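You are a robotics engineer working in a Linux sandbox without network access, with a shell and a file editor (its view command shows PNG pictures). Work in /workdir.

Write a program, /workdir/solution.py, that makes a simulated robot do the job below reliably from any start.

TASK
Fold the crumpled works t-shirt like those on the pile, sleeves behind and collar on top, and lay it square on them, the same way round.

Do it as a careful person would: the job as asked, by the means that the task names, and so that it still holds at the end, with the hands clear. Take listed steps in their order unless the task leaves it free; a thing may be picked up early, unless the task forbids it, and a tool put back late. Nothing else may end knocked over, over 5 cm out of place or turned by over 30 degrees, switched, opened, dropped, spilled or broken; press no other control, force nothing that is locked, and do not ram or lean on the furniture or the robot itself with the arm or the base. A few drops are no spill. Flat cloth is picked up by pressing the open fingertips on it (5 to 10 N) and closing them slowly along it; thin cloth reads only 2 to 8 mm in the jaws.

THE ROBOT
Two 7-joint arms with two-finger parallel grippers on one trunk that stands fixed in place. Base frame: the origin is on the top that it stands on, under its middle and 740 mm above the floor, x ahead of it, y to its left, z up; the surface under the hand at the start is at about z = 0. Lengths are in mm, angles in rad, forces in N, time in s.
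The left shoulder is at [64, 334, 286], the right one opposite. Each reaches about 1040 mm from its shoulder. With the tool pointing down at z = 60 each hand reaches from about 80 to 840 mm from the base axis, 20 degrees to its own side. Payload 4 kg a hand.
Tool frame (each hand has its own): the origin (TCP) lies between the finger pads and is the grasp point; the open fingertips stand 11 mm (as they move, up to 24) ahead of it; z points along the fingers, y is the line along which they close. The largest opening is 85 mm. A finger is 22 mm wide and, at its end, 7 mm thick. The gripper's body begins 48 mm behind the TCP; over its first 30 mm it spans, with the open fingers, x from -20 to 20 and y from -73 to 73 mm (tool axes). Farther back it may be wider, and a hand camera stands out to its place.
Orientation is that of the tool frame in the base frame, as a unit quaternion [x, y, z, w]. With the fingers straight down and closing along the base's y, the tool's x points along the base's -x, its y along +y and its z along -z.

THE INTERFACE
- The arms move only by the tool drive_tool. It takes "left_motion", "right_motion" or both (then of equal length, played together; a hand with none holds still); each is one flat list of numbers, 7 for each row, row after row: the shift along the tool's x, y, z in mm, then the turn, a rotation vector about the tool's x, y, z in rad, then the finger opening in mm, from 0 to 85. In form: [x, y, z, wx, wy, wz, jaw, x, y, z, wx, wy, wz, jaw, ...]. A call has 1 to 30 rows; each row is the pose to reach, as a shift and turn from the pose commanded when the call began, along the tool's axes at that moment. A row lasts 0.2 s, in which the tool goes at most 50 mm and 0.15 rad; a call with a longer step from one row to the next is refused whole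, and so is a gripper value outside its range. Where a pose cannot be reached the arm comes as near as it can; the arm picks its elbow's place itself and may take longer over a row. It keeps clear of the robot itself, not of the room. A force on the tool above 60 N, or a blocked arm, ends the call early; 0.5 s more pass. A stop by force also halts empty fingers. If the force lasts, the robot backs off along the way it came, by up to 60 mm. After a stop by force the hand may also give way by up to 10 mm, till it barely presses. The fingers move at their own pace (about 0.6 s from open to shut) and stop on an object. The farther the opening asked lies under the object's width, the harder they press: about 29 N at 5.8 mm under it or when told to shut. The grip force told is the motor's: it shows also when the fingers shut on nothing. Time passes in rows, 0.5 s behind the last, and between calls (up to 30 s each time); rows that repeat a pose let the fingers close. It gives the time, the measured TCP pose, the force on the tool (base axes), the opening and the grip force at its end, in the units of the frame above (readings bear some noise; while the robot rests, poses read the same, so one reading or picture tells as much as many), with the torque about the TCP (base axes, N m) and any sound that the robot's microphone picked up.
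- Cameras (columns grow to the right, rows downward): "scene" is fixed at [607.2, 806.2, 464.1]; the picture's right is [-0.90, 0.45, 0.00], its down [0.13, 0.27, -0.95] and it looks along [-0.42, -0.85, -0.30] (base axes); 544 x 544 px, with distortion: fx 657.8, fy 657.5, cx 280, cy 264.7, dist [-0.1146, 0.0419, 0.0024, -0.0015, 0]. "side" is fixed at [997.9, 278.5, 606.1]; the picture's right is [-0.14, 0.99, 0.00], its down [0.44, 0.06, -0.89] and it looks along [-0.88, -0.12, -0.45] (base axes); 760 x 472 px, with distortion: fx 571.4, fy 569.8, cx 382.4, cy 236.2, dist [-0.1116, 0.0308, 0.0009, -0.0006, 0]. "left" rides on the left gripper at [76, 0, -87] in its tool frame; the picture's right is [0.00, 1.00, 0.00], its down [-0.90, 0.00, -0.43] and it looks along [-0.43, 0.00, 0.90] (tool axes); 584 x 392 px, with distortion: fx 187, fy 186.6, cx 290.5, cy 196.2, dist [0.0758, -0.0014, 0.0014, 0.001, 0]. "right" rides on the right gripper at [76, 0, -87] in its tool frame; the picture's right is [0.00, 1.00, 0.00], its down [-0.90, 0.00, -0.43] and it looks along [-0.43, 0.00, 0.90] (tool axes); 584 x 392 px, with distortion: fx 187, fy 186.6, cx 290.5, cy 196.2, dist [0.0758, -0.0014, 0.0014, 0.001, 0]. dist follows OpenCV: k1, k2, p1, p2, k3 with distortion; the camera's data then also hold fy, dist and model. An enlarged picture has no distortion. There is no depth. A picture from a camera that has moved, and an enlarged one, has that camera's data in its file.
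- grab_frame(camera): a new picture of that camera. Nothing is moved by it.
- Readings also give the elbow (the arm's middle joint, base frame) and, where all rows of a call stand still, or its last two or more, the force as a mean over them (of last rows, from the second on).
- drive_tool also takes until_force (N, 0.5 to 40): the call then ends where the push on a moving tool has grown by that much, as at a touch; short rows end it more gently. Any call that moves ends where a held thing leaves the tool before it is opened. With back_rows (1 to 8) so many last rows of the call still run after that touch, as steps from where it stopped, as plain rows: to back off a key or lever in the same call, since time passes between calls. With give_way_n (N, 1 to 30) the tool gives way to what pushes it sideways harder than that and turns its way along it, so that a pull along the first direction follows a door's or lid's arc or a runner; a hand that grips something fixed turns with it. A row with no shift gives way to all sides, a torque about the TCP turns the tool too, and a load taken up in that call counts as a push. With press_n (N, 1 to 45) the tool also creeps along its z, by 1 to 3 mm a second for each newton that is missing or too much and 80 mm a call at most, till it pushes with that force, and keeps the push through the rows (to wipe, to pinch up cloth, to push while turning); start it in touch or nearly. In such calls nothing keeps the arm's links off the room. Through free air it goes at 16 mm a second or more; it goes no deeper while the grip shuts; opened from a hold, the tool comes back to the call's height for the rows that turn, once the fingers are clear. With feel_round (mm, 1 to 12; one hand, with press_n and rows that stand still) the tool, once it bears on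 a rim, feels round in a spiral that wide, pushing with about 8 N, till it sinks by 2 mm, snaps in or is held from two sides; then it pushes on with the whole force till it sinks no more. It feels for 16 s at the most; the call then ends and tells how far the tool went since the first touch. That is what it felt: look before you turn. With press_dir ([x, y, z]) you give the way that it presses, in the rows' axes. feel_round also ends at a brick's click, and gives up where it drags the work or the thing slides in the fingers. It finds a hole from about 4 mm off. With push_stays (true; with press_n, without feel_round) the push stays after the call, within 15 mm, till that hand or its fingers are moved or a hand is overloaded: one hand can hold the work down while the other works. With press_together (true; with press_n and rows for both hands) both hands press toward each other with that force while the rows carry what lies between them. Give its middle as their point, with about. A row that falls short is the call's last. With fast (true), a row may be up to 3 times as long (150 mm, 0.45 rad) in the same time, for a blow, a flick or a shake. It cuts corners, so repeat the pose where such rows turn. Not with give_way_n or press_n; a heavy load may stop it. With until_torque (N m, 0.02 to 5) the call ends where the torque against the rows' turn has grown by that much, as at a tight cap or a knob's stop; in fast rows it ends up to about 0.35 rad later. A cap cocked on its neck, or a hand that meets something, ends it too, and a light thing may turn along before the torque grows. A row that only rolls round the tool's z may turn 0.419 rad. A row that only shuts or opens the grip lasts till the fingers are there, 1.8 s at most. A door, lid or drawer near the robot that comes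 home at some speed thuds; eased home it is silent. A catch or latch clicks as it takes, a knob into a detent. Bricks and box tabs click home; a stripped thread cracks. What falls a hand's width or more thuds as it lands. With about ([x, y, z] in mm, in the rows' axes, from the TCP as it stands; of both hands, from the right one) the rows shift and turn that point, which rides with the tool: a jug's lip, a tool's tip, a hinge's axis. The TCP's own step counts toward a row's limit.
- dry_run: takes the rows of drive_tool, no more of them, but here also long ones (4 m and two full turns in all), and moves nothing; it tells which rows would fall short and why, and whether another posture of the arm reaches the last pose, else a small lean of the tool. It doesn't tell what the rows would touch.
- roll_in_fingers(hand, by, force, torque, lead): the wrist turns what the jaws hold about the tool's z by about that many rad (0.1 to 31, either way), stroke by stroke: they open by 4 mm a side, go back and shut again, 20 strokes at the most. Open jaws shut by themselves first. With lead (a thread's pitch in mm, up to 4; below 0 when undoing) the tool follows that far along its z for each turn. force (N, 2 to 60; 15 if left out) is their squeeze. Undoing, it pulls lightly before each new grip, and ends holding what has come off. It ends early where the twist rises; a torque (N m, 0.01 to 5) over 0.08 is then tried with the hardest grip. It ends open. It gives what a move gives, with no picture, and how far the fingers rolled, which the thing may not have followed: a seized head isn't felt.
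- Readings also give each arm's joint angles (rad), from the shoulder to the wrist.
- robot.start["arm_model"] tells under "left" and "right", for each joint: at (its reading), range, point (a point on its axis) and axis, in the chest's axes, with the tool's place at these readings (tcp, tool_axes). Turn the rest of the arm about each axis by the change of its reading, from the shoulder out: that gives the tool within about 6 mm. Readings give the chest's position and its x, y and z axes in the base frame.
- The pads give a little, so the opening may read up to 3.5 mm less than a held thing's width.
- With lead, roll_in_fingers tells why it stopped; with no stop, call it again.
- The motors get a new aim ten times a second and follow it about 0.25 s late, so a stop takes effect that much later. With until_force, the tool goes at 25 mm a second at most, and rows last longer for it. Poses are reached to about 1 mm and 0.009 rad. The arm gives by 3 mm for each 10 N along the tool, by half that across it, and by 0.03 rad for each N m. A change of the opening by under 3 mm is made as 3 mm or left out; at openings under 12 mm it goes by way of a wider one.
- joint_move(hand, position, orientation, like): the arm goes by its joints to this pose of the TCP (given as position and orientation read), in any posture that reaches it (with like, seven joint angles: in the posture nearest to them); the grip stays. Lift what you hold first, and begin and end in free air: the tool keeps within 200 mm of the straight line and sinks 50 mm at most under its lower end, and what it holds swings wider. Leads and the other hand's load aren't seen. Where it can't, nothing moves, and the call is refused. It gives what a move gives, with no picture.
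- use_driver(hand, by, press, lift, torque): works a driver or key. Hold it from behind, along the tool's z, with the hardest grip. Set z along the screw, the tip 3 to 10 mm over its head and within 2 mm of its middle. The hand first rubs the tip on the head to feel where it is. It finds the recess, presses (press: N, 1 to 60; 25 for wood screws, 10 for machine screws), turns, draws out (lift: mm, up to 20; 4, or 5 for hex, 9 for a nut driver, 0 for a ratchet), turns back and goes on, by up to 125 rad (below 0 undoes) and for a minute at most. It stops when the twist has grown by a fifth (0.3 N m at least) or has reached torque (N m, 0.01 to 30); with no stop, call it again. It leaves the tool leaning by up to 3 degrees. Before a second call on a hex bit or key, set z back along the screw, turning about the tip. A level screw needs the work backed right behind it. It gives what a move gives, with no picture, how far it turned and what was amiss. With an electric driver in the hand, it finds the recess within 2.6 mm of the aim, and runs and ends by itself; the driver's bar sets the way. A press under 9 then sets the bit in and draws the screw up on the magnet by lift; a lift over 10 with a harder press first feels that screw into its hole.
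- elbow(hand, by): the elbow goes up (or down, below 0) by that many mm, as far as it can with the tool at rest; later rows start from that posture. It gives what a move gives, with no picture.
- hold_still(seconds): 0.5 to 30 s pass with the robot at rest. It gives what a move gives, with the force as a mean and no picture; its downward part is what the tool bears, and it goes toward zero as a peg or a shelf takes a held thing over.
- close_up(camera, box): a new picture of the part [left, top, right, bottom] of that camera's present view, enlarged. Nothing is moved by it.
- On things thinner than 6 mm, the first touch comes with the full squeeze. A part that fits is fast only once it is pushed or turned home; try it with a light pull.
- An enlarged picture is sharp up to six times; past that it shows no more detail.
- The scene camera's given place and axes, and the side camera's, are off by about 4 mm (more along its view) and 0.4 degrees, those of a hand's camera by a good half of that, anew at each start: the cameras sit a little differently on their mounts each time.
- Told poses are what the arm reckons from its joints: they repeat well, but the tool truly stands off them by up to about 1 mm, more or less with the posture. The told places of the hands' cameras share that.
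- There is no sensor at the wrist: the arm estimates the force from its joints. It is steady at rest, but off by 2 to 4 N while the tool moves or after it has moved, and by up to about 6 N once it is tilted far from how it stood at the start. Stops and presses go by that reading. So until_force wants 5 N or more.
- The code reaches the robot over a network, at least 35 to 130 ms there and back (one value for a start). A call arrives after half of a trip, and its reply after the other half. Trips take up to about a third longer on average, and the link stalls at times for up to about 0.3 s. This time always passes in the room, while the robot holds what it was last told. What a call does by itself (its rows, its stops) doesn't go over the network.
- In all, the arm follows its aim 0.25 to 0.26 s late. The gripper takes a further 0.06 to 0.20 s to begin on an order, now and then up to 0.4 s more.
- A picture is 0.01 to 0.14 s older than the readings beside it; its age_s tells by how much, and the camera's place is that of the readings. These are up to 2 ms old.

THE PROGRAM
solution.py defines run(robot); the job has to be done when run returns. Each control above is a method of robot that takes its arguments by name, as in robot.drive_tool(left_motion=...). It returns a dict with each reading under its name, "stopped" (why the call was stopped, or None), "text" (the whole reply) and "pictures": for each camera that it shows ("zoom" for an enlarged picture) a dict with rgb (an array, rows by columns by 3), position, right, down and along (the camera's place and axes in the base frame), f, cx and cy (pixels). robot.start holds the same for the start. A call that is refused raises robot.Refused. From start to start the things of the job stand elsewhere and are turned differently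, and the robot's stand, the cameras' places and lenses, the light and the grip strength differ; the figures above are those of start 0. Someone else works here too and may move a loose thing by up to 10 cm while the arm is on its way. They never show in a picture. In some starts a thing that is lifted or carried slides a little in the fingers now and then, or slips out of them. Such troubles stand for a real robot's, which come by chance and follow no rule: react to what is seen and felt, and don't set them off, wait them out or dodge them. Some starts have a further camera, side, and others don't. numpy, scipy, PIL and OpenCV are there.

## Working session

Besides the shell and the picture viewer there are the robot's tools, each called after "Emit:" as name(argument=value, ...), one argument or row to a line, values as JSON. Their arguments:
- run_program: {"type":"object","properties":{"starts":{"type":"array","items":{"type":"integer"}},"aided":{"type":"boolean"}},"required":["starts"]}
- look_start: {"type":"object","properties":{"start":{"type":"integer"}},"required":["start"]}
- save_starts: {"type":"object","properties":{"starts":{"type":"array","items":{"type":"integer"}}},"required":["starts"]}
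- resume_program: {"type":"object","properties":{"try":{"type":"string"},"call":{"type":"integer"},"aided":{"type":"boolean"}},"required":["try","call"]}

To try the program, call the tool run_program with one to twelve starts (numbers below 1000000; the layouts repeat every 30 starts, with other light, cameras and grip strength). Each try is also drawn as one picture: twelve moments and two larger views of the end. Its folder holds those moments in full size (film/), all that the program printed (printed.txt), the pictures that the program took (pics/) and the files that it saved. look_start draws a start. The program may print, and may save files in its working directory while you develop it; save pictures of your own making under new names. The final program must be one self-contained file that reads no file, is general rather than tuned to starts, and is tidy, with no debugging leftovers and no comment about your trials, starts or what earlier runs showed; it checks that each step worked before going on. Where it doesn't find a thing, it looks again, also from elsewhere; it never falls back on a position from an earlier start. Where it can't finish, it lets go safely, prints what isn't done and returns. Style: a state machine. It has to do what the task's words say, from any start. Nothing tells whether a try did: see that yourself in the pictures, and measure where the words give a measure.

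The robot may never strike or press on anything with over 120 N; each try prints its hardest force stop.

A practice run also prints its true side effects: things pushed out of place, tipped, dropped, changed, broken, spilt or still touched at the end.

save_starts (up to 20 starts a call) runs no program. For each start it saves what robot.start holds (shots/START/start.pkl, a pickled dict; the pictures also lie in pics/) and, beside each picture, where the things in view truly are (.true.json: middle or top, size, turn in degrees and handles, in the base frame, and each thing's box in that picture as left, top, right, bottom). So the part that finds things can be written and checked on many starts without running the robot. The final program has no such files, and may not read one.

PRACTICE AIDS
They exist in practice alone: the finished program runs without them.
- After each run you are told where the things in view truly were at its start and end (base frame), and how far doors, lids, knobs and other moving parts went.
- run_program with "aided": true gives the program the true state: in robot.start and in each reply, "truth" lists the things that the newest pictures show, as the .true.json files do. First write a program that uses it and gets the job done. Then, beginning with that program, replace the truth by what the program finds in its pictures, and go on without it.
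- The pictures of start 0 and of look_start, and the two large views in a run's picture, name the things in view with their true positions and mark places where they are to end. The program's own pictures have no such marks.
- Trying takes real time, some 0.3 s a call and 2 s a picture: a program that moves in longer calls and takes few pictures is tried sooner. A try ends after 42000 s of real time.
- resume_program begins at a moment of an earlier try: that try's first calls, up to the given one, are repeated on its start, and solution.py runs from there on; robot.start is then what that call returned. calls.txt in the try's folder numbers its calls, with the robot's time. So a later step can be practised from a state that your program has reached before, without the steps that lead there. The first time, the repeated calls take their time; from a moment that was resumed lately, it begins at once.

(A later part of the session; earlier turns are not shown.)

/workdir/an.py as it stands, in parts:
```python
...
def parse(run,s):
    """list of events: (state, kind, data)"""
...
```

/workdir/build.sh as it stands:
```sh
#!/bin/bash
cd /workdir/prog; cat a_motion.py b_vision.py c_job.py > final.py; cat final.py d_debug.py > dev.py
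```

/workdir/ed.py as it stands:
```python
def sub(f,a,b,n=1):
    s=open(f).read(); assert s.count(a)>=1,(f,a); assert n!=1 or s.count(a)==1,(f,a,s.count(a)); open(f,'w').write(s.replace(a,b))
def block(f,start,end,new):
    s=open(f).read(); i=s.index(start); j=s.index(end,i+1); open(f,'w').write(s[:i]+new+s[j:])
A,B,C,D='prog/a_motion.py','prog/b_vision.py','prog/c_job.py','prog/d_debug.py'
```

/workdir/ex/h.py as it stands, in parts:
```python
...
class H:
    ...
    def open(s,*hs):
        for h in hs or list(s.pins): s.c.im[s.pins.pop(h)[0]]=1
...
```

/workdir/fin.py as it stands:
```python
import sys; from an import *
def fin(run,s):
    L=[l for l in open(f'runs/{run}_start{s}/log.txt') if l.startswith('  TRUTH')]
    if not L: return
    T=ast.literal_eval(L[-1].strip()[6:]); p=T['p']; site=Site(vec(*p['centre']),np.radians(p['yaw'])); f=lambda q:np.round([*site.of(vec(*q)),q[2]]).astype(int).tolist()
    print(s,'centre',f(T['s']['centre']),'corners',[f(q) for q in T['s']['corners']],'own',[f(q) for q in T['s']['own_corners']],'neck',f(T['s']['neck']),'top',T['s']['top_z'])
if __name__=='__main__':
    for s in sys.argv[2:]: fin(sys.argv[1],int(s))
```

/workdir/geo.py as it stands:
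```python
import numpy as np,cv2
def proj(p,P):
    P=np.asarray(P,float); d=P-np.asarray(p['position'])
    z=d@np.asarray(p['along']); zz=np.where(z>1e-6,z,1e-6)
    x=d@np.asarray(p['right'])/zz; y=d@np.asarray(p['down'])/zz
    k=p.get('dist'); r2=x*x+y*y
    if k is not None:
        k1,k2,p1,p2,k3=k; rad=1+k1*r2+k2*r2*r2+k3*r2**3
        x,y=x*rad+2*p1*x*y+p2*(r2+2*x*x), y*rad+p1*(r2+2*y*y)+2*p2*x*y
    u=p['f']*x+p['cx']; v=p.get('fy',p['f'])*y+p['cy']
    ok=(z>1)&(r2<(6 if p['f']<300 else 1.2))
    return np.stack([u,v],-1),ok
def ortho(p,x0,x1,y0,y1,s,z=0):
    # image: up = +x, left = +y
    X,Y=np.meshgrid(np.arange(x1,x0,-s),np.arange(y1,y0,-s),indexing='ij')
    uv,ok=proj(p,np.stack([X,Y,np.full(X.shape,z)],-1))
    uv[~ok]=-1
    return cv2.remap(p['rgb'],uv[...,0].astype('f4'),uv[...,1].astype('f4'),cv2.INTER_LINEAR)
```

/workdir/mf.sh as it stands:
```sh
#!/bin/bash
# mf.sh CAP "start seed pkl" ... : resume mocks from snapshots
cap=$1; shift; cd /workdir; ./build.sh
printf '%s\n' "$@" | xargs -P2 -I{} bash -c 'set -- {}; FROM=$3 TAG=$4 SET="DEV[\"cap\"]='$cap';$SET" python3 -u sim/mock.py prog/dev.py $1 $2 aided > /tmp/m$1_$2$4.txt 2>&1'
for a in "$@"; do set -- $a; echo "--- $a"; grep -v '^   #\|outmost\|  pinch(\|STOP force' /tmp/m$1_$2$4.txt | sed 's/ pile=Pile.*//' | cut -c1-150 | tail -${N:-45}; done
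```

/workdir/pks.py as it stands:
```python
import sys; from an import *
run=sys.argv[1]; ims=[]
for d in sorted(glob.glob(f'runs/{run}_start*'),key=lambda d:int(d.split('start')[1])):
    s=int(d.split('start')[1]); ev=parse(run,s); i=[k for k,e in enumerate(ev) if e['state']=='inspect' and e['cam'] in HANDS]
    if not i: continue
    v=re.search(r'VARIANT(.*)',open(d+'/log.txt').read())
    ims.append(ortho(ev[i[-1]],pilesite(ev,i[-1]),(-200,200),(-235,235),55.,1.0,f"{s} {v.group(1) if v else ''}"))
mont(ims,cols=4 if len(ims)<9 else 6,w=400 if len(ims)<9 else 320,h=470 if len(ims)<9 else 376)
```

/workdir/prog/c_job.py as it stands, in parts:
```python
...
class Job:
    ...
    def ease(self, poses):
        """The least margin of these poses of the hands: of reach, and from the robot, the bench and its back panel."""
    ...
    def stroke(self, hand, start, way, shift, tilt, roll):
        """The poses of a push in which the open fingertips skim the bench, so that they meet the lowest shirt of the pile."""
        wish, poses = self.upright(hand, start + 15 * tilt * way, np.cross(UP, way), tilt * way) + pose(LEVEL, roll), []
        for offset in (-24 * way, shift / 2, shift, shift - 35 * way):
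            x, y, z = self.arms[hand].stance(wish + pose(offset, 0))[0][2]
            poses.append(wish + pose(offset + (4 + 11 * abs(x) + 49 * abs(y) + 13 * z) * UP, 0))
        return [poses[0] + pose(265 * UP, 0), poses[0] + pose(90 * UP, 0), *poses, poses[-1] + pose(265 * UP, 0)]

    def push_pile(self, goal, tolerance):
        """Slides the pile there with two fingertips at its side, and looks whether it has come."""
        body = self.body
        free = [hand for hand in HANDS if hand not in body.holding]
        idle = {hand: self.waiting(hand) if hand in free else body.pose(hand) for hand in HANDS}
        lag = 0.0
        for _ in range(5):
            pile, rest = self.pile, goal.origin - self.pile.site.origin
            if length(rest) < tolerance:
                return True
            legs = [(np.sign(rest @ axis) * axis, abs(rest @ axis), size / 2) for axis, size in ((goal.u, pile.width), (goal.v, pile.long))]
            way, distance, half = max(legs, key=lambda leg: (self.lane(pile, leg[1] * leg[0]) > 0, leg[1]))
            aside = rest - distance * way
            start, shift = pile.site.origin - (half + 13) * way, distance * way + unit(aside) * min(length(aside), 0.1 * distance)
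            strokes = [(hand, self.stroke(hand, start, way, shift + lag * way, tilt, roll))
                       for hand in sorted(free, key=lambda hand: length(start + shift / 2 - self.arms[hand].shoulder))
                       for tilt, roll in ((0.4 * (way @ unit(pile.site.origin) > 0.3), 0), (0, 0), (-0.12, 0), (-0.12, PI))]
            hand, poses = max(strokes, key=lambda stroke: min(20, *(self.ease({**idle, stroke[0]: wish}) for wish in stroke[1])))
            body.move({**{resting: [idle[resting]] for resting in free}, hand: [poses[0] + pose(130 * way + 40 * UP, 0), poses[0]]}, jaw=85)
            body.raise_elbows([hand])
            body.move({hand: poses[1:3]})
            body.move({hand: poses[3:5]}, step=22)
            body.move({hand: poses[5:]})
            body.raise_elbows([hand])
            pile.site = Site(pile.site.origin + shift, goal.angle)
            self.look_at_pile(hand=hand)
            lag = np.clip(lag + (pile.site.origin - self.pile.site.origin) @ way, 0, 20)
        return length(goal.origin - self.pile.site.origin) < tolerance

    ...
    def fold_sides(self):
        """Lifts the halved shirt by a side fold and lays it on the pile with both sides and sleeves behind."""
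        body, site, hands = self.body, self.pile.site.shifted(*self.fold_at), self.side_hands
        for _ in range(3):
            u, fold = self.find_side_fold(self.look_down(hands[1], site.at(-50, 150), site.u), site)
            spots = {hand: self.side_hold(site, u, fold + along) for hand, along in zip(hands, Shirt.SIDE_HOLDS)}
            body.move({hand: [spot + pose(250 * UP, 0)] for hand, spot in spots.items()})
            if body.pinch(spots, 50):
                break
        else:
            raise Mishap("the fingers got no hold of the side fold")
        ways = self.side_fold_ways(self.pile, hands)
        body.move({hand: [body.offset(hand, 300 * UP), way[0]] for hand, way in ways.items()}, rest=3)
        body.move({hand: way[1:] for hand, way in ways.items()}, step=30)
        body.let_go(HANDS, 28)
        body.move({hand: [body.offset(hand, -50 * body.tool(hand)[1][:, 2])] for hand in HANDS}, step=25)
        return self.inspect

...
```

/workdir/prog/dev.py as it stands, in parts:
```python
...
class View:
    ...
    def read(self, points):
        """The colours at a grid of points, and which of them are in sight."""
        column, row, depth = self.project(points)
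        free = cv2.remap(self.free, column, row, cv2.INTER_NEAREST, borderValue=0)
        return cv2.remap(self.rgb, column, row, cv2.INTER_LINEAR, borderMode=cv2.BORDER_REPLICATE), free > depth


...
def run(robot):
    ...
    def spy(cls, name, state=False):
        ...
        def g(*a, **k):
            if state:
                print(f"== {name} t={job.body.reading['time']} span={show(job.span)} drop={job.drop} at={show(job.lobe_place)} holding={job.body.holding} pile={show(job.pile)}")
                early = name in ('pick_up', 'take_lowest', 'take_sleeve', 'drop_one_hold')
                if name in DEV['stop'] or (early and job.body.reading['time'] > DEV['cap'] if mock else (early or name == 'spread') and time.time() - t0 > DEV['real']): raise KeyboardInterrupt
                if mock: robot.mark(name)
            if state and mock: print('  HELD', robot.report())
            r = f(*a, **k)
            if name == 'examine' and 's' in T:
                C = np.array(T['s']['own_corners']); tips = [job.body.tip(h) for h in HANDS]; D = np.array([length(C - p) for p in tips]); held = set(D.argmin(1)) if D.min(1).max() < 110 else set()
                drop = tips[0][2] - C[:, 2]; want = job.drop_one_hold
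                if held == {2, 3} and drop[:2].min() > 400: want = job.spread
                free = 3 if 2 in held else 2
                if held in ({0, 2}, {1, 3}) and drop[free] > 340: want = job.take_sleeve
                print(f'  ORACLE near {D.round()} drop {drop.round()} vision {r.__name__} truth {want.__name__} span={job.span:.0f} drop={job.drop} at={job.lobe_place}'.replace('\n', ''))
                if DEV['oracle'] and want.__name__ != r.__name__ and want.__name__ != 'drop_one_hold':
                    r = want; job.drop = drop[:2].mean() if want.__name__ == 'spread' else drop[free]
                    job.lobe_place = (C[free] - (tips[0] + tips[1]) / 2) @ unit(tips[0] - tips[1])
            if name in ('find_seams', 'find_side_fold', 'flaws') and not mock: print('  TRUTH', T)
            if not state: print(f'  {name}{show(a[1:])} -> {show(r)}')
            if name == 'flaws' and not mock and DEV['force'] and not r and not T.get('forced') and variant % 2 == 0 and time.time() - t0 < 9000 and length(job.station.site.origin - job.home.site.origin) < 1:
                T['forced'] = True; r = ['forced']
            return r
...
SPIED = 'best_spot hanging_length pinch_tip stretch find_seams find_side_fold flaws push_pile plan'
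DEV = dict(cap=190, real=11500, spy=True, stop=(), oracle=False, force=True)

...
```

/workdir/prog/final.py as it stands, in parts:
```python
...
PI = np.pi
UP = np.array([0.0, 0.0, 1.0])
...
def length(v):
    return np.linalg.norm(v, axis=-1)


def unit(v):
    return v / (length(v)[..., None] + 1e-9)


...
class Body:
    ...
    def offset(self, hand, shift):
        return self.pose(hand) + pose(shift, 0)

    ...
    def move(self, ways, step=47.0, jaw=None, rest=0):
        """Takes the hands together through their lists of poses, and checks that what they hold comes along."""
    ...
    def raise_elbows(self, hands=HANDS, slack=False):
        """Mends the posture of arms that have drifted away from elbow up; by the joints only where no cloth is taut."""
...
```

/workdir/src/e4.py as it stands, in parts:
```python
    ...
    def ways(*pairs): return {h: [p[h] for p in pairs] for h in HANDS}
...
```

```bash
cd /workdir && python3 - <<'EOF'
from ed import *
sub(C,"""        body.move({hand: [body.offset(hand, 300 * UP), way[0]] for hand, way in ways.items()}, rest=3)
""","""        body.move({hand: [body.offset(hand, 300 * UP), way[0]] for hand, way in ways.items()}, rest=3)
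        body.raise_elbows()
""")
block(C,"            strokes = [(hand, self.stroke(","            body.move({**{resting","""            near = min(free, key=lambda hand: length(start + shift / 2 - self.arms[hand].shoulder))
            strokes = [(hand, self.stroke(hand, start, way, shift + lag * way, tilt, roll)) for hand in free
                       for tilt, roll in ((0.4 * (way @ unit(pile.site.origin) > 0.3), 0), (0, 0), (-0.12, 0), (-0.12, PI))]
            hand, poses = max(strokes, key=lambda stroke: min(20, *(self.ease({**idle, stroke[0]: wish}) for wish in stroke[1])) + 35 * (stroke[0] == near))
""")
sub(D,"real=11500","real=12500")
sub(D," and variant % 2 == 0 and time.time() - t0 < 9000"," and time.time() - t0 < 9500")
EOF
./build.sh; ls /tmp/mock/10_0 | tr '\n' ' '; sed -n 160,182p sim/mock.py | cut -c1-220; grep -h -A14 "== fold_sides" runs/014_start6{7,1}/log.txt | grep -A1 "drive 1[5-9]\|drive 2[0-9]" | cut -c1-200 | head; for s in 67 61 60 83; do sed -n '/== fold_sides/,/== inspect/p' runs/014_start$s/log.txt | grep -A1 "  pinch(" | tail -1 | cut -c1-200; done
```

```text
p001_scene.png p002_right.png p003_left.png p004_side.png p005_scene.png p006_side.png p007_left.png p008_left.png p009_right.png p010_right.png p011_right.png p012_right.png p013_left.png p014_right.png p015_scene.png p016_side.png p017_left.png p018_right.png p019_right.png p020_right.png p021_right.png p022_right.png p023_scene.png p024_right.png p025_scene.png p026_left.png p027_right.png p028_right.png p029_right.png p030_right.png p031_left.png s01_survey.pkl s02_pick_up.pkl s03_place_pile.pkl s04_take_lowest.pkl s05_examine.pkl s06_take_sleeve.pkl s07_examine.pkl s08_spread.pkl s09_fold_across.pkl s10_fold_sides.pkl s11_inspect.pkl s12_return_pile.pkl                 uv=s.c.uv[x[0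],:2]; g=[]
                for q in uv:
                    if all(np.linalg.norm(q-r)>90 for r in g): g.append(q)
                out[h]=[uv[np.linalg.norm(uv-r,axis=1)<=90].mean(0).round().astype(int).tolist() for r in g]
        return out
    def mark(s,name):
        s.marks=getattr(s,'marks',[])+[(name,s.t)]
        d={k:v for k,v in s.__dict__.items() if k not in('rays','film','start','job','prepare','saved')}; j=s.job
        d['J']=dict(home=j.home and (j.home.site.origin,j.home.site.angle),pile=j.pile and (j.pile.site.origin,j.pile.site.angle),station=j.station and (j.station.site.origin,j.station.site.angle),
            holding=list(j.body.holding),jaw=dict(j.body.jaw),bench=j.bench and (j.bench.front,j.bench.back),rest={k:v for k,v in j.__dict__.items() if isinstance(v,(str,int,float,np.number,tuple))},state=name,logo=j.log
        c=s.cpu; t=time.process_time(); pickle.dump(d,open(f'{s.out}/s{len(s.marks):02d}_{name}.pkl','wb')); s.cpu+=time.process_time()-t
    def prepare(s,job,G):
        s.job=job
        for kv in os.environ.get('SET','').split(';'):
            if kv: exec(kv,G,dict(job=job,m=s))
        if os.environ.get('FROM'):
            d=s.saved; J=d.pop('J'); out=s.out; s.__dict__.update(d); s.out=out; s.film=[]; s.f0=s.t; s.warn={}
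            for k in('home','pile','station'): setattr(job,k,G['Pile'](G['Site'](*J[k])))
            job.bench=G['Bench'].__new__(G['Bench']); job.bench.site=job.home.site; job.bench.front,job.bench.back=J['bench']; job.__dict__.update(J['rest']); job.logo=G['Logo'].__new__(G['Logo']); job.logo.pattern=J['lo
            job.body.holding=J['holding']; job.body.jaw=J['jaw']; job.body.reading=s.reply(); job.survey=getattr(job,J['state']); s.cpu=time.process_time()
    def hold_still(s,seconds): s.enter(); s.wait(seconds); return s.leave(s.reply())
    def camera(s,k):
        p=dict(s.cams[k])
   #89 drive 16  t=179.2 real=7457 | l [385, 178, 439] w85.2 F[0, 0, 0] q[0.3, 0.1, -0.2, 1.2, 0.0, 1.8, 0.3] | r [426, -464, 331] w85.2 F[1, 1, -1] q[-0.9, 0.2, -0.7, 1.5, 0.1, 1.5, 0.2]
   #90 joint 0 {'hand': 'right'} t=181.9 real=7465 | r [426, -463, 331] w85.2 F[-1, 0, -1] q[-0.3, 0.2, 0.0, 1.5, -0.0, 1.5, 0.4]
--
   #96 drive 19  t=197.1 real=8227 | l [417, 340, 579] w4.8 F[0, -2, 0] q[0.1, -0.0, 0.1, 1.0, 0.0, 1.8, 0.8] | r [577, 188, 576] w4.8 F[-1, 0, -2] q[0.8, 0.5, 0.1, 0.6, -0.1, 1.2, -1.5]
   #97 pic side [[360.0, 353.0, 505.0], [383.0, 347.0, 181.0], [479.0, 302.0, 103.0], [414.0, 297.0, 404.0]] [360.0, 398.0, 442.0] 0.07 602.0 [530.0, 356.0, 29.0] 46.0
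   #98 drive 28  t=203.6 real=8740 | l [399, 306, 63] w4.8 F[0, 0, 1] q[0.9, 0.5, 0.4, 2.4, 1.2, 0.4, -1.0] | r [560, 156, 63] w4.4 F[0, 1, 1] q[0.7, 0.8, -0.0, 1.6, -0.2, 0.1, -1.3]
--
--
   #97 drive 16  t=195.1 real=7780 | l [436, 212, 441] w85.1 F[1, 1, 1] q[0.2, 0.2, -0.1, 1.1, 0.0, 1.8, 0.4] | r [426, -465, 329] w85.1 F[0, 0, 1] q[-2.6, -0.5, -1.7, 1.5, -0.5, 1.6, 0.9]
   #98 joint 0 {'hand': 'right'} t=201.7 real=7807 | r [426, -465, 329] w85.1 F[-1, -2, 0] q[-0.4, 0.2, 0.0, 1.5, -0.0, 1.4, 0.4]
   #96 drive 19  t=197.1 real=8227 | l [417, 340, 579] w4.8 F[0, -2, 0] q[0.1, -0.0, 0.1, 1.0, 0.0, 1.8, 0.8] | r [577, 188, 576] w4.8 F[-1, 0, -2] q[0.8, 0.5, 0.1, 0.6, -0.1, 1.2, -1.5]
   #104 drive 18  t=220.0 real=8984 | l [445, 350, 580] w5.5 F[0, -2, 0] q[0.1, 0.0, 0.1, 0.9, 0.0, 1.8, 0.8] | r [606, 202, 576] w5.1 F[-5, 0, -1] q[0.8, 0.5, -0.0, 0.6, 0.0, 1.1, -1.5]
   #103 drive 18  t=200.1 real=7431 | l [444, 357, 579] w5.5 F[-2, -2, -1] q[-0.1, 0.0, -0.1, 0.9, 0.0, 1.8, 0.8] | r [606, 208, 577] w4.4 F[3, -3, 0] q[0.8, 0.5, 0.0, 0.6, -0.0, 1.1, -1.5]
   #94 drive 18  t=190.6 real=7578 | l [340, 273, 581] w4.6 F[0, 0, -1] q[0.2, -0.2, 0.0, 1.1, -0.0, 1.8, 0.6] | r [501, 116, 581] w6.1 F[-1, 2, 1] q[0.8, 0.4, -0.1, 0.6, 0.0, 1.5, -1.6]
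```

```bash
cd /workdir && SET="Job.REFOLD_UNTIL=0" N=30 timeout 400 ./mf.sh 400 "10 0 /tmp/mock/10_0/s10_fold_sides.pkl b" "14 0 /tmp/mock/14_0/s10_return_pile.pkl b" 2>&1 | grep -v "HELD\|  find(" | cut -c1-150; ls /tmp/mock/14_0/*.pkl | tail -3
```

```text
--- 10 0 /tmp/mock/10_0/s10_fold_sides.pkl b
== fold_sides t=179.1 span=681.6 drop=495.0 at=-100.0 holding=[]
  find_side_fold(View, Site([120.08 -51.99],271.0)) -> (-147.3, -16.0)
!! t=202.0 left vs robot -0
!! t=202.0 right vs robot -0
!! t=202.1 left vs robot -10
!! t=202.1 right vs robot -10
!! t=202.3 left vs robot -25
!! t=202.3 right vs robot -25
== inspect t=209.4 span=681.6 drop=495.0 at=-100.0 holding=[]
  creases(<7452>) -> 0.039
  flaws(View) -> (the shirt lies askew on the pile, the shirt sticks out over the pile)
== return_pile t=213.8 span=681.6 drop=495.0 at=-100.0 holding=[]
  refit(View, False) -> Pile([ 367.85 -539.93],271.0,280x362,38)
!! t=236.0 right vs panel -6
!! t=236.4 right vs panel -16
  refit(View, False) -> Pile([ 148.22 -539.75],271.0,280x362,38)
!! t=252.9 right vs own base -1
  refit(View, False) -> None
  refit(View, False) -> None
Set back: the pile does not show where it was
== finish t=263.5 span=681.6 drop=495.0 at=-100.0 holding=[]
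Not done: the shirt lies askew on the pile; the shirt sticks out over the pile
bench -223.0 521.0 home Pile([ 126.82 -575.95],271.0,280x362,38) station Pile([ 373.03 -346.81],271.0,280x362,38) (0, -260) (-300, -240) ('left', 'rig
end t=266 real=277
--- 14 0 /tmp/mock/14_0/s10_return_pile.pkl b
Traceback (most recent call last):
  File "/workdir/sim/mock.py", line 230, in <module>
    prog=os.path.abspath(sys.argv[1]); st=int(sys.argv[2]); seed=int(sys.argv[3]); out=f'/tmp/mock/{st}_{seed}'+os.environ.get('TAG',''); saved=pickle
                                                                                                                                                      
FileNotFoundError: [Errno 2] No such file or directory: '/tmp/mock/14_0/s10_return_pile.pkl'
/tmp/mock/14_0/s11_inspect.pkl
/tmp/mock/14_0/s12_return_pile.pkl
/tmp/mock/14_0/s13_finish.pkl
```

```bash
cd /workdir; grep -v 'HELD\|outmost\|best_spot' /tmp/m10_0b.txt | sed -n '/  pinch(/,$p' | cut -c1-200 | head -36
```

```text
  pinch({left: [123.63  95.36   0.     0.02   0.    -0.     0.  ], right: [341.6   98.99   0.     0.02   0.    -0.     0.  ]}, 50) -> True
   #8 drive 21  t=198.5 real=60 | l [217, -264, 582] w4.8 F[1, -2, 0] q[1.0, 0.5, -0.9, 0.6, 0.6, 1.6, -1.5] | r [437, -261, 581] w5.4 F[-1, 0, -2] q[0.4, 0.0, 0.3, 0.9, -0.0, 1.8, -0.2]
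   #9 elbow 0 {'hand': 'left', 'by': 27.419818356232327} t=200.7 real=65 | l [217, -264, 582] w4.8 F[0, 0, 0] q[1.2, 0.4, -0.2, 0.6, 0.1, 1.5, -1.4] elbow [117.0, 182.0, 676.0] ideal [100. 178. 676.]
!! t=202.0 left vs robot -0
!! t=202.0 right vs robot -0
!! t=202.1 left vs robot -10
!! t=202.1 right vs robot -10
!! t=202.3 left vs robot -25
!! t=202.3 right vs robot -25
   #10 drive 28  t=207.0 real=83 | l [206, -229, 64] w4.8 F[0, -1, 0] q[1.0, 0.7, -0.3, 2.0, 0.1, -0.1, -1.2] | r [427, -226, 64] w5.4 F[-1, -1, 0] q[0.8, 0.7, 0.2, 1.8, 0.4, 1.0, -0.9]
   #11 drive 1  t=208.2 real=87 | l [206, -228, 64] w28.0 F[0, -1, 1] q[1.0, 0.7, -0.3, 2.0, 0.1, -0.1, -1.2] | r [427, -225, 64] w28.0 F[1, 0, 0] q[0.8, 0.7, 0.2, 1.8, 0.4, 1.0, -0.9]
   #12 drive 3  t=209.4 real=91 | l [205, -200, 105] w28.0 F[1, 1, -1] q[0.9, 0.6, -0.4, 2.1, 0.1, -0.0, -1.2] | r [426, -197, 105] w28.0 F[0, -1, 0] q[0.8, 0.7, 0.2, 1.7, 0.4, 1.2, -0.9]
== inspect t=209.4 span=681.6 drop=495.0 at=-100.0 holding=[] pile=Pile([ 365.05 -347.95],271.0,280x362,38)
   #13 drive 19  t=213.8 real=105 | l [427, 463, 330] w85.0 F[-1, 0, 0] q[-0.5, 0.2, -0.2, 1.5, 0.0, 1.5, 0.3] | r [364, -323, 440] w85.0 F[0, 0, 0] q[0.6, -0.0, 0.5, 1.4, 0.0, 1.8, -1.6]
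   #14 pic right [[413.0, -285.0, 43.0], [432.0, -354.0, 43.0], [398.0, -297.0, 38.0], [341.0, -316.0, 66.0]] [532.0, -329.0, 38.0] 0 123.1814193725586 [366.0, -348.0, 29.0] -89
  find(View, Site([ 365.05 -347.95],271.0), 66.0) -> Site([ 381.1 -306.2],275.5)
  creases(<7452>) -> 0.039
  flaws(View) -> (the shirt lies askew on the pile, the shirt sticks out over the pile)
== return_pile t=213.8 span=681.6 drop=495.0 at=-100.0 holding=[] pile=Pile([ 365.05 -347.95],271.0,280x362,38)
   #15 drive 26  t=220.1 real=126 | l [427, 464, 330] w85.0 F[-1, 0, 1] q[-0.5, 0.2, -0.2, 1.5, 0.0, 1.5, 0.3] | r [363, -178, 262] w85.0 F[1, -1, 0] q[0.9, 0.3, 0.2, 1.7, 0.2, 1.4, 0.8]
   #16 drive 6  t=221.9 real=132 | r [362, -176, -3] w85.0 F[1, 0, 0] q[0.9, 0.8, 0.2, 2.0, 0.2, 0.7, 0.7]
   #17 drive 13  t=225.1 real=143 | r [344, -425, -4] w85.0 F[0, 0, 1] q[0.5, 0.7, 0.5, 2.4, 0.6, 0.1, 0.9]
   #18 drive 7  t=227.1 real=150 | r [343, -391, 260] w85.0 F[0, 1, -1] q[0.6, 0.0, 0.3, 2.0, 0.4, 1.2, 1.2]
   #19 drive 23  t=232.3 real=166 | r [346, -546, 421] w85.0 F[0, 0, -1] q[0.0, 0.1, 0.8, 1.3, -0.1, 1.7, -0.8]
   #20 pic right [[406.0, -301.0, 16.0], [429.0, -366.0, 2.0], [390.0, -332.0, 18.0], [334.0, -330.0, 20.0]] [535.0, -321.0, 1.0] 0 94.06344604492188 [370.0, -569.0, 29.0] -89
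  refit(View, False) -> Pile([ 367.85 -539.93],271.0,280x362,38)
!! t=236.0 right vs panel -6
   #21 drive 15  t=236.4 real=180 | l [427, 464, 330] w85.0 F[0, -1, 0] q[-0.5, 0.2, -0.2, 1.5, 0.0, 1.5, 0.3] | r [587, -537, 258] w85.0 F[0, -1, 1] q[0.1, 0.7, 0.9, 1.2, -0.6, 1.4, -2.3]
!! t=236.4 right vs panel -16
   #22 joint 0 {'hand': 'right'} t=238.0 real=185 | r [587, -537, 258] w85.0 F[-1, 1, -1] q[-0.4, 0.6, 0.0, 1.2, -0.1, 1.3, -2.7]
   #23 drive 6  t=239.8 real=191 | r [588, -536, -7] w85.0 F[0, 0, 0] q[-0.4, 0.9, -0.0, 1.5, -0.1, 0.6, -2.7]
   #24 drive 14  t=243.2 real=202 | r [303, -565, -8] w85.0 F[0, 0, 0] q[-1.0, 0.6, -0.2, 2.3, 0.0, 0.1, -2.3]
   #25 drive 7  t=245.2 real=210 | r [337, -565, 257] w85.0 F[0, 0, 0] q[-1.0, 0.1, -0.2, 1.8, -0.1, 1.1, -2.3]
   #26 drive 12  t=248.2 real=221 | r [127, -542, 421] w85.0 F[-1, 0, 0] q[-1.1, -0.2, 0.1, 1.6, 0.0, 1.8, -0.3]
   #27 pic right [[411.0, -288.0, 14.0], [425.0, -360.0, 14.0], [387.0, -326.0, 16.0], [350.0, -310.0, 25.0]] [540.0, -312.0, 2.0] 0 90.29358673095703 [111.0, -573.0, 29.0] -89
  refit(View, False) -> Pile([ 148.22 -539.75],271.0,280x362,38)
```

```bash
cd /workdir && ./build.sh && cp prog/dev.py solution.py && rm -rf prog_016 && cp -r prog prog_016 && python3 -c "
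import ast;ast.parse(open('solution.py').read())" && grep -n "^DEV" solution.py
```

```text
1301:DEV = dict(cap=190, real=12500, spy=True, stop=(), oracle=False, force=True)
```

Emit:
run_program(
  starts=[70,74,55,58,76,106,91,64,90,92,97,98],
  aided=true,
)

```text
start 70: the program ran to its end; ended at 329 s after 168 calls; force stops 0; side effects: wear pile was pushed out of place; wear tee is still touched; picture: runs/017_start70/film.png
truly, at the start (base frame, mm): works t-shirt middle [153.0, -135.0, 45.0], its own corners (two of the hem, then the upper outer ends) [[160.0, -125.0, 55.0], [71.0, -110.0, 1.0], [139.0, -113.0, 1.0], [102.0, -251.0, 1.0]], the middle of its top edge [133.0, -169.0, 4.0], 13% lying open; folded works t-shirt middle [127.0, -576.0, 29.0], turned -89.0 degrees
truly, at the end (base frame, mm): works t-shirt middle [400.0, 78.0, 233.0], its own corners (two of the hem, then the upper outer ends) [[437.0, -64.0, 111.0], [372.0, 117.0, 2.0], [366.0, 309.0, 34.0], [396.0, 4.0, 561.0]], the middle of its top edge [382.0, 21.0, 250.0], 12% lying open

start 74: the program ran to its end; ended at 441 s after 209 calls; force stops 3, the hardest at 94 N; side effects: wear pile was pushed out of place; picture: runs/017_start74/film.png
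truly, at the start (base frame, mm): works t-shirt middle [194.0, -187.0, 45.0], its own corners (two of the hem, then the upper outer ends) [[201.0, -177.0, 55.0], [113.0, -159.0, 2.0], [181.0, -164.0, 1.0], [139.0, -300.0, 1.0]], the middle of its top edge [173.0, -219.0, 4.0], 13% lying open; folded works t-shirt middle [177.0, -626.0, 29.0], turned -89.0 degrees; folded works t-shirt middle [195.0, -633.0, 9.0], turned -91.0 degrees
truly, at the end (base frame, mm): works t-shirt middle [390.0, -618.0, 52.0], its own corners (two of the hem, then the upper outer ends) [[509.0, -557.0, 50.0], [509.0, -624.0, 41.0], [395.0, -578.0, 48.0], [472.0, -660.0, 51.0]], the middle of its top edge [572.0, -627.0, 41.0], 28% lying open; folded works t-shirt middle [412.0, -615.0, 29.0], turned -87.0 degrees; folded works t-shirt middle [421.0, -616.0, 9.0], turned -89.0 degrees

start 55: the program ran to its end; ended at 370 s after 182 calls; force stops 0; side effects: none; picture: runs/017_start55/film.png
truly, at the start (base frame, mm): works t-shirt middle [202.0, -133.0, 45.0], its own corners (two of the hem, then the upper outer ends) [[214.0, -131.0, 55.0], [165.0, -55.0, 1.0], [209.0, -107.0, 1.0], [82.0, -173.0, 1.0]], the middle of its top edge [164.0, -141.0, 4.0], 13% lying open; folded works t-shirt middle [177.0, -626.0, 29.0], turned -89.0 degrees; folded works t-shirt middle [195.0, -633.0, 9.0], turned -91.0 degrees
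truly, at the end (base frame, mm): works t-shirt middle [151.0, -625.0, 52.0], its own corners (two of the hem, then the upper outer ends) [[277.0, -576.0, 41.0], [278.0, -658.0, 41.0], [216.0, -569.0, 40.0], [208.0, -648.0, 44.0]], the middle of its top edge [334.0, -619.0, 41.0], 28% lying open; folded works t-shirt middle [181.0, -629.0, 29.0], turned -88.0 degrees; folded works t-shirt middle [192.0, -630.0, 9.0], turned -89.0 degrees

start 58: the program ran to its end; ended at 94 s after 69 calls; force stops 0; side effects: none; picture: runs/017_start58/film.png
truly, at the start (base frame, mm): works t-shirt middle [174.0, -135.0, 45.0], its own corners (two of the hem, then the upper outer ends) [[183.0, -127.0, 55.0], [99.0, -93.0, 1.0], [165.0, -110.0, 1.0], [99.0, -237.0, 1.0]], the middle of its top edge [147.0, -163.0, 4.0], 13% lying open; folded works t-shirt middle [177.0, -626.0, 29.0], turned -89.0 degrees; folded works t-shirt middle [195.0, -633.0, 9.0], turned -91.0 degrees
truly, at the end (base frame, mm): works t-shirt middle [174.0, -135.0, 45.0], its own corners (two of the hem, then the upper outer ends) [[183.0, -127.0, 55.0], [99.0, -93.0, 1.0], [165.0, -110.0, 1.0], [99.0, -237.0, 1.0]], the middle of its top edge [147.0, -163.0, 4.0], 13% lying open; folded works t-shirt middle [177.0, -626.0, 29.0], turned -89.0 degrees

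start 76: the program ran to its end; ended at 338 s after 168 calls; force stops 0; side effects: wear pile was pushed out of place; wear tee is still touched; picture: runs/017_start76/film.png
truly, at the start (base frame, mm): works t-shirt middle [171.0, -153.0, 45.0], its own corners (two of the hem, then the upper outer ends) [[172.0, -141.0, 55.0], [86.0, -169.0, 1.0], [147.0, -140.0, 1.0], [180.0, -278.0, 1.0]], the middle of its top edge [169.0, -191.0, 4.0], 13% lying open; folded works t-shirt middle [426.0, -459.0, 29.0], turned -44.0 degrees; folded works t-shirt middle [443.0, -451.0, 9.0], turned -46.0 degrees
truly, at the end (base frame, mm): works t-shirt middle [535.0, 125.0, 466.0], its own corners (two of the hem, then the upper outer ends) [[547.0, 62.0, 328.0], [549.0, -321.0, 566.0], [476.0, 49.0, 172.0], [622.0, 475.0, 567.0]], the middle of its top edge [398.0, 275.0, 460.0], 29% lying open

start 106: the program ran to its end; ended at 325 s after 154 calls; force stops 0; side effects: wear pile was pushed out of place; wear tee is still touched; picture: runs/017_start106/film.png
truly, at the start (base frame, mm): works t-shirt middle [171.0, -153.0, 45.0], its own corners (two of the hem, then the upper outer ends) [[172.0, -141.0, 55.0], [86.0, -169.0, 1.0], [147.0, -140.0, 1.0], [180.0, -278.0, 1.0]], the middle of its top edge [169.0, -191.0, 4.0], 13% lying open; folded works t-shirt middle [426.0, -459.0, 29.0], turned -44.0 degrees; folded works t-shirt middle [443.0, -451.0, 9.0], turned -46.0 degrees
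truly, at the end (base frame, mm): works t-shirt middle [289.0, 256.0, 470.0], its own corners (two of the hem, then the upper outer ends) [[346.0, 185.0, 286.0], [350.0, -181.0, 577.0], [265.0, 188.0, 186.0], [273.0, 575.0, 572.0]], the middle of its top edge [276.0, 281.0, 537.0], 15% lying open

start 91: the program ran to its end; ended at 359 s after 175 calls; force stops 0; side effects: none; picture: runs/017_start91/film.png
truly, at the start (base frame, mm): works t-shirt middle [355.0, 189.0, 45.0], its own corners (two of the hem, then the upper outer ends) [[344.0, 194.0, 55.0], [337.0, 104.0, 2.0], [334.0, 172.0, 1.0], [474.0, 147.0, 1.0]], the middle of its top edge [390.0, 171.0, 4.0], 13% lying open; folded works t-shirt middle [671.0, 497.0, 29.0], turned 46.0 degrees; folded works t-shirt middle [663.0, 514.0, 9.0], turned 44.0 degrees
truly, at the end (base frame, mm): works t-shirt middle [698.0, 475.0, 52.0], its own corners (two of the hem, then the upper outer ends) [[542.0, 517.0, 43.0], [606.0, 546.0, 41.0], [633.0, 474.0, 40.0], [696.0, 538.0, 58.0]], the middle of its top edge [557.0, 592.0, 42.0], 28% lying open; folded works t-shirt middle [677.0, 488.0, 29.0], turned 46.0 degrees; folded works t-shirt middle [665.0, 501.0, 9.0], turned 45.0 degrees

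start 64: the program ran to its end; ended at 225 s after 111 calls; force stops 0; side effects: none; picture: runs/017_start64/film.png
truly, at the start (base frame, mm): works t-shirt middle [431.0, 180.0, 45.0], its own corners (two of the hem, then the upper outer ends) [[419.0, 183.0, 55.0], [428.0, 93.0, 1.0], [413.0, 160.0, 1.0], [555.0, 161.0, 1.0]], the middle of its top edge [468.0, 169.0, 4.0], 13% lying open; folded works t-shirt middle [671.0, 497.0, 29.0], turned 46.0 degrees; folded works t-shirt middle [663.0, 514.0, 9.0], turned 44.0 degrees
truly, at the end (base frame, mm): works t-shirt middle [695.0, 478.0, 53.0], its own corners (two of the hem, then the upper outer ends) [[567.0, 490.0, 44.0], [609.0, 526.0, 41.0], [623.0, 475.0, 40.0], [673.0, 558.0, 52.0]], the middle of its top edge [560.0, 609.0, 41.0], 28% lying open; folded works t-shirt middle [673.0, 491.0, 29.0], turned 48.0 degrees; folded works t-shirt middle [663.0, 504.0, 9.0], turned 46.0 degrees

start 90: the program ran to its end; ended at 218 s after 111 calls; force stops 0; side effects: none; picture: runs/017_start90/film.png
truly, at the start (base frame, mm): works t-shirt middle [305.0, 158.0, 45.0], its own corners (two of the hem, then the upper outer ends) [[293.0, 157.0, 55.0], [337.0, 78.0, 2.0], [296.0, 133.0, 1.0], [427.0, 190.0, 1.0]], the middle of its top edge [343.0, 163.0, 4.0], 13% lying open; folded works t-shirt middle [600.0, 426.0, 29.0], turned 46.0 degrees; folded works t-shirt middle [592.0, 444.0, 9.0], turned 44.0 degrees
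truly, at the end (base frame, mm): works t-shirt middle [620.0, 404.0, 53.0], its own corners (two of the hem, then the upper outer ends) [[482.0, 437.0, 43.0], [549.0, 469.0, 50.0], [557.0, 410.0, 40.0], [598.0, 482.0, 52.0]], the middle of its top edge [478.0, 532.0, 41.0], 29% lying open; folded works t-shirt middle [601.0, 416.0, 29.0], turned 48.0 degrees; folded works t-shirt middle [590.0, 429.0, 9.0], turned 46.0 degrees

start 92: the program ran to its end; ended at 226 s after 111 calls; force stops 0; side effects: none; picture: runs/017_start92/film.png
truly, at the start (base frame, mm): works t-shirt middle [253.0, 107.0, 45.0], its own corners (two of the hem, then the upper outer ends) [[241.0, 108.0, 55.0], [271.0, 22.0, 2.0], [240.0, 84.0, 1.0], [379.0, 118.0, 1.0]], the middle of its top edge [292.0, 105.0, 4.0], 13% lying open; folded works t-shirt middle [565.0, 391.0, 29.0], turned 46.0 degrees; folded works t-shirt middle [557.0, 408.0, 9.0], turned 44.0 degrees
truly, at the end (base frame, mm): works t-shirt middle [594.0, 364.0, 52.0], its own corners (two of the hem, then the upper outer ends) [[459.0, 437.0, 47.0], [518.0, 492.0, 41.0], [537.0, 344.0, 40.0], [567.0, 437.0, 50.0]], the middle of its top edge [460.0, 497.0, 41.0], 28% lying open; folded works t-shirt middle [570.0, 378.0, 29.0], turned 46.0 degrees; folded works t-shirt middle [559.0, 392.0, 9.0], turned 44.0 degrees

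start 97: the program ran to its end; ended at 339 s after 165 calls; force stops 0; side effects: wear tee is still touched; picture: runs/017_start97/film.png
truly, at the start (base frame, mm): works t-shirt middle [191.0, 38.0, 45.0], its own corners (two of the hem, then the upper outer ends) [[180.0, 42.0, 55.0], [185.0, -48.0, 1.0], [172.0, 19.0, 1.0], [315.0, 14.0, 1.0]], the middle of its top edge [228.0, 26.0, 4.0], 13% lying open; folded works t-shirt middle [530.0, 356.0, 29.0], turned 46.0 degrees; folded works t-shirt middle [522.0, 373.0, 9.0], turned 44.0 degrees
truly, at the end (base frame, mm): works t-shirt middle [362.0, 11.0, 419.0], its own corners (two of the hem, then the upper outer ends) [[387.0, -198.0, 73.0], [350.0, 242.0, 144.0], [391.0, 376.0, 579.0], [395.0, -369.0, 565.0]], the middle of its top edge [383.0, 8.0, 462.0], 12% lying open

start 98: the program ran to its end; ended at 401 s after 198 calls; force stops 0; side effects: none; picture: runs/017_start98/film.png
truly, at the start (base frame, mm): works t-shirt middle [197.0, 36.0, 45.0], its own corners (two of the hem, then the upper outer ends) [[187.0, 43.0, 55.0], [170.0, -46.0, 2.0], [174.0, 22.0, 1.0], [311.0, -17.0, 1.0]], the middle of its top edge [230.0, 16.0, 4.0], 13% lying open; folded works t-shirt middle [530.0, 356.0, 29.0], turned 46.0 degrees; folded works t-shirt middle [522.0, 373.0, 9.0], turned 44.0 degrees
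truly, at the end (base frame, mm): works t-shirt middle [558.0, 339.0, 51.0], its own corners (two of the hem, then the upper outer ends) [[399.0, 404.0, 47.0], [445.0, 444.0, 41.0], [491.0, 324.0, 40.0], [575.0, 392.0, 49.0]], the middle of its top edge [433.0, 436.0, 49.0], 28% lying open; folded works t-shirt middle [530.0, 356.0, 29.0], turned 46.0 degrees
```

```bash
cd /workdir; cat st.sh; ./st.sh 017 2>&1 | cut -c1-420
```

```text
#!/bin/bash
for d in runs/$1_start*; do echo -n "${d##*start}: $(grep -o 'VARIANT.*' $d/log.txt | tr -d ' ' | cut -c8-) "; grep '^== ' $d/log.txt | awk '{printf "%s@%d ", $2, substr($3,3)}' | sed 's/survey@0 //; s/take_//g; s/fold_//g'; grep -o 'real=[0-9]*' $d/log.txt | tail -1; grep -h "Set back\|Not done\|leant\|REFUSED\|CAPPED\|Traceback" $d/log.txt | cut -c1-150 | sed 's/^ */     /'; done
106:  pick_up@45 place_pile@58 lowest@92 examine@118 sleeve@132 examine@153 sleeve@167 examine@197 drop_one_hold@208 lowest@212 examine@242 sleeve@257 examine@287 sleeve@296 examine@314 drop_one_hold@325 real=13124
     CAPPED
55:  pick_up@48 recover@63 pick_up@65 place_pile@79 lowest@124 examine@154 drop_one_hold@164 lowest@168 examine@194 sleeve@204 examine@222 spread@232 across@248 sides@275 inspect@309 return_pile@315 finish@369 real=12737
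     Set back: the hands did not get there (None)
58:  pick_up@52 recover@65 recover@69 recover@72 recover@75 recover@78 recover@82 recover@85 recover@88 give_up@91 return_pile@91 finish@91 real=280
     Set back: the hands did not get there (None)
     Set back: the hands did not get there (None)
     Set back: the hands did not get there (None)
     Set back: the hands did not get there (None)
     Set back: the hands did not get there (None)
     Set back: the hands did not get there (None)
     Set back: the hands did not get there (None)
     Set back: the hands did not get there (None)
     Set back: the hands did not get there (None)
     text: the right upper arm leant on something, up to 5 N
     text: the right upper arm leant on something, up to 15 N
     Not done: the shirt is not folded and on the pile
64:  pick_up@46 place_pile@62 lowest@80 examine@103 sleeve@114 examine@133 spread@142 across@153 sides@175 inspect@206 return_pile@210 finish@223 real=7808
70:  pick_up@50 place_pile@67 lowest@109 examine@133 sleeve@142 examine@159 sleeve@169 examine@186 drop_one_hold@197 lowest@201 examine@236 sleeve@245 examine@262 sleeve@271 examine@288 sleeve@298 examine@315 drop_one_hold@325 lowest@328 real=12761
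     CAPPED
74:  pick_up@48 place_pile@63 lowest@105 examine@135 sleeve@147 examine@165 drop_one_hold@173 lowest@179 examine@211 sleeve@221 examine@239 drop_one_hold@248 lowest@252 examine@280 sleeve@290 examine@308 spread@317 across@332 sides@361 inspect@399 return_pile@404 finish@440 real=14635
     Set back: the hands did not get there (stopped in row 3 (right hand): the force on the tool passed its limit at 74 N (the readings are from after the 
     Not done: the folded shirt is creased
76:  pick_up@44 place_pile@58 lowest@84 examine@110 drop_one_hold@124 lowest@128 examine@161 drop_one_hold@168 lowest@173 examine@205 sleeve@213 examine@232 sleeve@244 examine@265 drop_one_hold@275 lowest@279 examine@323 drop_one_hold@338 real=12722
     CAPPED
90:  pick_up@44 place_pile@59 lowest@77 examine@98 sleeve@107 examine@125 spread@138 across@147 sides@169 inspect@198 return_pile@206 finish@216 real=9013
91:  pick_up@46 place_pile@61 lowest@81 examine@105 sleeve@117 examine@136 spread@146 across@157 sides@184 recover@188 pick_up@190 lowest@207 examine@235 sleeve@247 examine@267 spread@277 across@288 sides@310 inspect@339 return_pile@346 finish@358 real=12947
     Set back: the cross fold lies at the wrong place
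92:  pick_up@48 place_pile@63 lowest@82 examine@104 sleeve@114 examine@133 spread@142 across@153 sides@179 inspect@208 return_pile@214 finish@225 real=7521
97:  pick_up@45 place_pile@60 lowest@67 examine@88 sleeve@97 examine@115 spread@124 across@134 sides@159 inspect@188 lift_off@193 place_pile@222 lowest@231 drop_one_hold@257 lowest@261 examine@295 sleeve@306 examine@329 sleeve@339 real=12957
     CAPPED
98:  pick_up@42 place_pile@57 lowest@64 examine@86 sleeve@93 examine@112 spread@121 across@130 sides@156 inspect@186 lift_off@191 place_pile@218 lowest@226 drop_one_hold@249 lowest@254 examine@289 sleeve@300 examine@319 spread@328 across@342 sides@362 inspect@394 return_pile@400 finish@400 real=14197
     Not done: the shirt lies askew on the pile
```

```bash
cd /workdir && python3 fin.py 017 64 90 92 91 97 98 55 74 2>&1 | cut -c1-220; python3 pks.py 017; grep -H "flaws(\|creases(" runs/017_start*/log.txt | sed 's/runs.017_start//; s/.log.txt//' | cut -c1-120
```

```text
64 centre [5, -24, 53] corners [[-144, 133, 40], [-126, -185, 64], [114, -190, 85], [143, 145, 50]] own [[-73, 77, 44], [-18, 71, 41], [-45, 26, 40], [49, 45, 52]] neck [11, 163, 41] top 99.0
90 centre [3, -22, 53] corners [[-143, 147, 42], [-134, -176, 62], [115, -183, 79], [138, 156, 51]] own [[-65, 102, 43], [4, 74, 50], [-34, 29, 40], [47, 47, 52]] neck [3, 169, 41] top 100.0
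92 centre [6, -26, 52] corners [[-136, 140, 57], [-130, -180, 61], [135, -194, 71], [140, 137, 55]] own [[-36, 121, 47], [45, 117, 41], [-48, 0, 40], [40, 44, 50]] neck [8, 161, 41] top 84.0
91 centre [4, -24, 52] corners [[-142, 129, 43], [-125, -184, 63], [125, -188, 73], [135, 145, 62]] own [[-73, 118, 43], [-8, 91, 41], [-42, 22, 40], [48, 21, 58]] neck [-8, 158, 41] top 88.0
97 centre [5, -28, 52] corners [[-143, 137, 54], [-133, -176, 64], [135, -193, 70], [143, 143, 41]] own [[-84, 110, 49], [7, 61, 51], [-41, 20, 40], [47, 30, 56]] neck [-2, 157, 41] top 82.0
98 centre [7, -32, 51] corners [[-123, 162, 47], [-116, -182, 56], [129, -191, 67], [135, 151, 52]] own [[-56, 128, 47], [4, 122, 41], [-50, 6, 40], [57, -7, 49]] neck [-10, 125, 49] top 85.0
55 centre [-6, -29, 52] corners [[-149, 133, 48], [-135, -188, 63], [108, -194, 78], [141, 144, 51]] own [[-50, 99, 41], [32, 97, 41], [-59, 39, 40], [18, 28, 44]] neck [-6, 154, 41] top 83.0
74 centre [1, -22, 53] corners [[-138, 151, 49], [-129, -174, 56], [125, -181, 71], [144, 148, 47]] own [[-52, 100, 50], [15, 97, 41], [-38, -14, 48], [48, 58, 50]] neck [20, 159, 41] top 98.0
55:  creases(<7452>) -> 0.074
55:  flaws(View) -> ()
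64:  creases(<7448>) -> 0.076
64:  flaws(View) -> ()
74:  creases(<7449>) -> 0.196
74:  flaws(View) -> (the folded shirt is creased)
90:  creases(<7448>) -> 0.067
90:  flaws(View) -> ()
91:  creases(<7451>) -> 0.057
91:  flaws(View) -> ()
92:  creases(<7453>) -> 0.075
92:  flaws(View) -> ()
97:  creases(<7448>) -> 0.108
97:  flaws(View) -> ()
98:  creases(<7445>) -> 0.094
98:  flaws(View) -> ()
98:  creases(<7451>) -> 0.081
98:  flaws(View) -> (the shirt lies askew on the pile)
```

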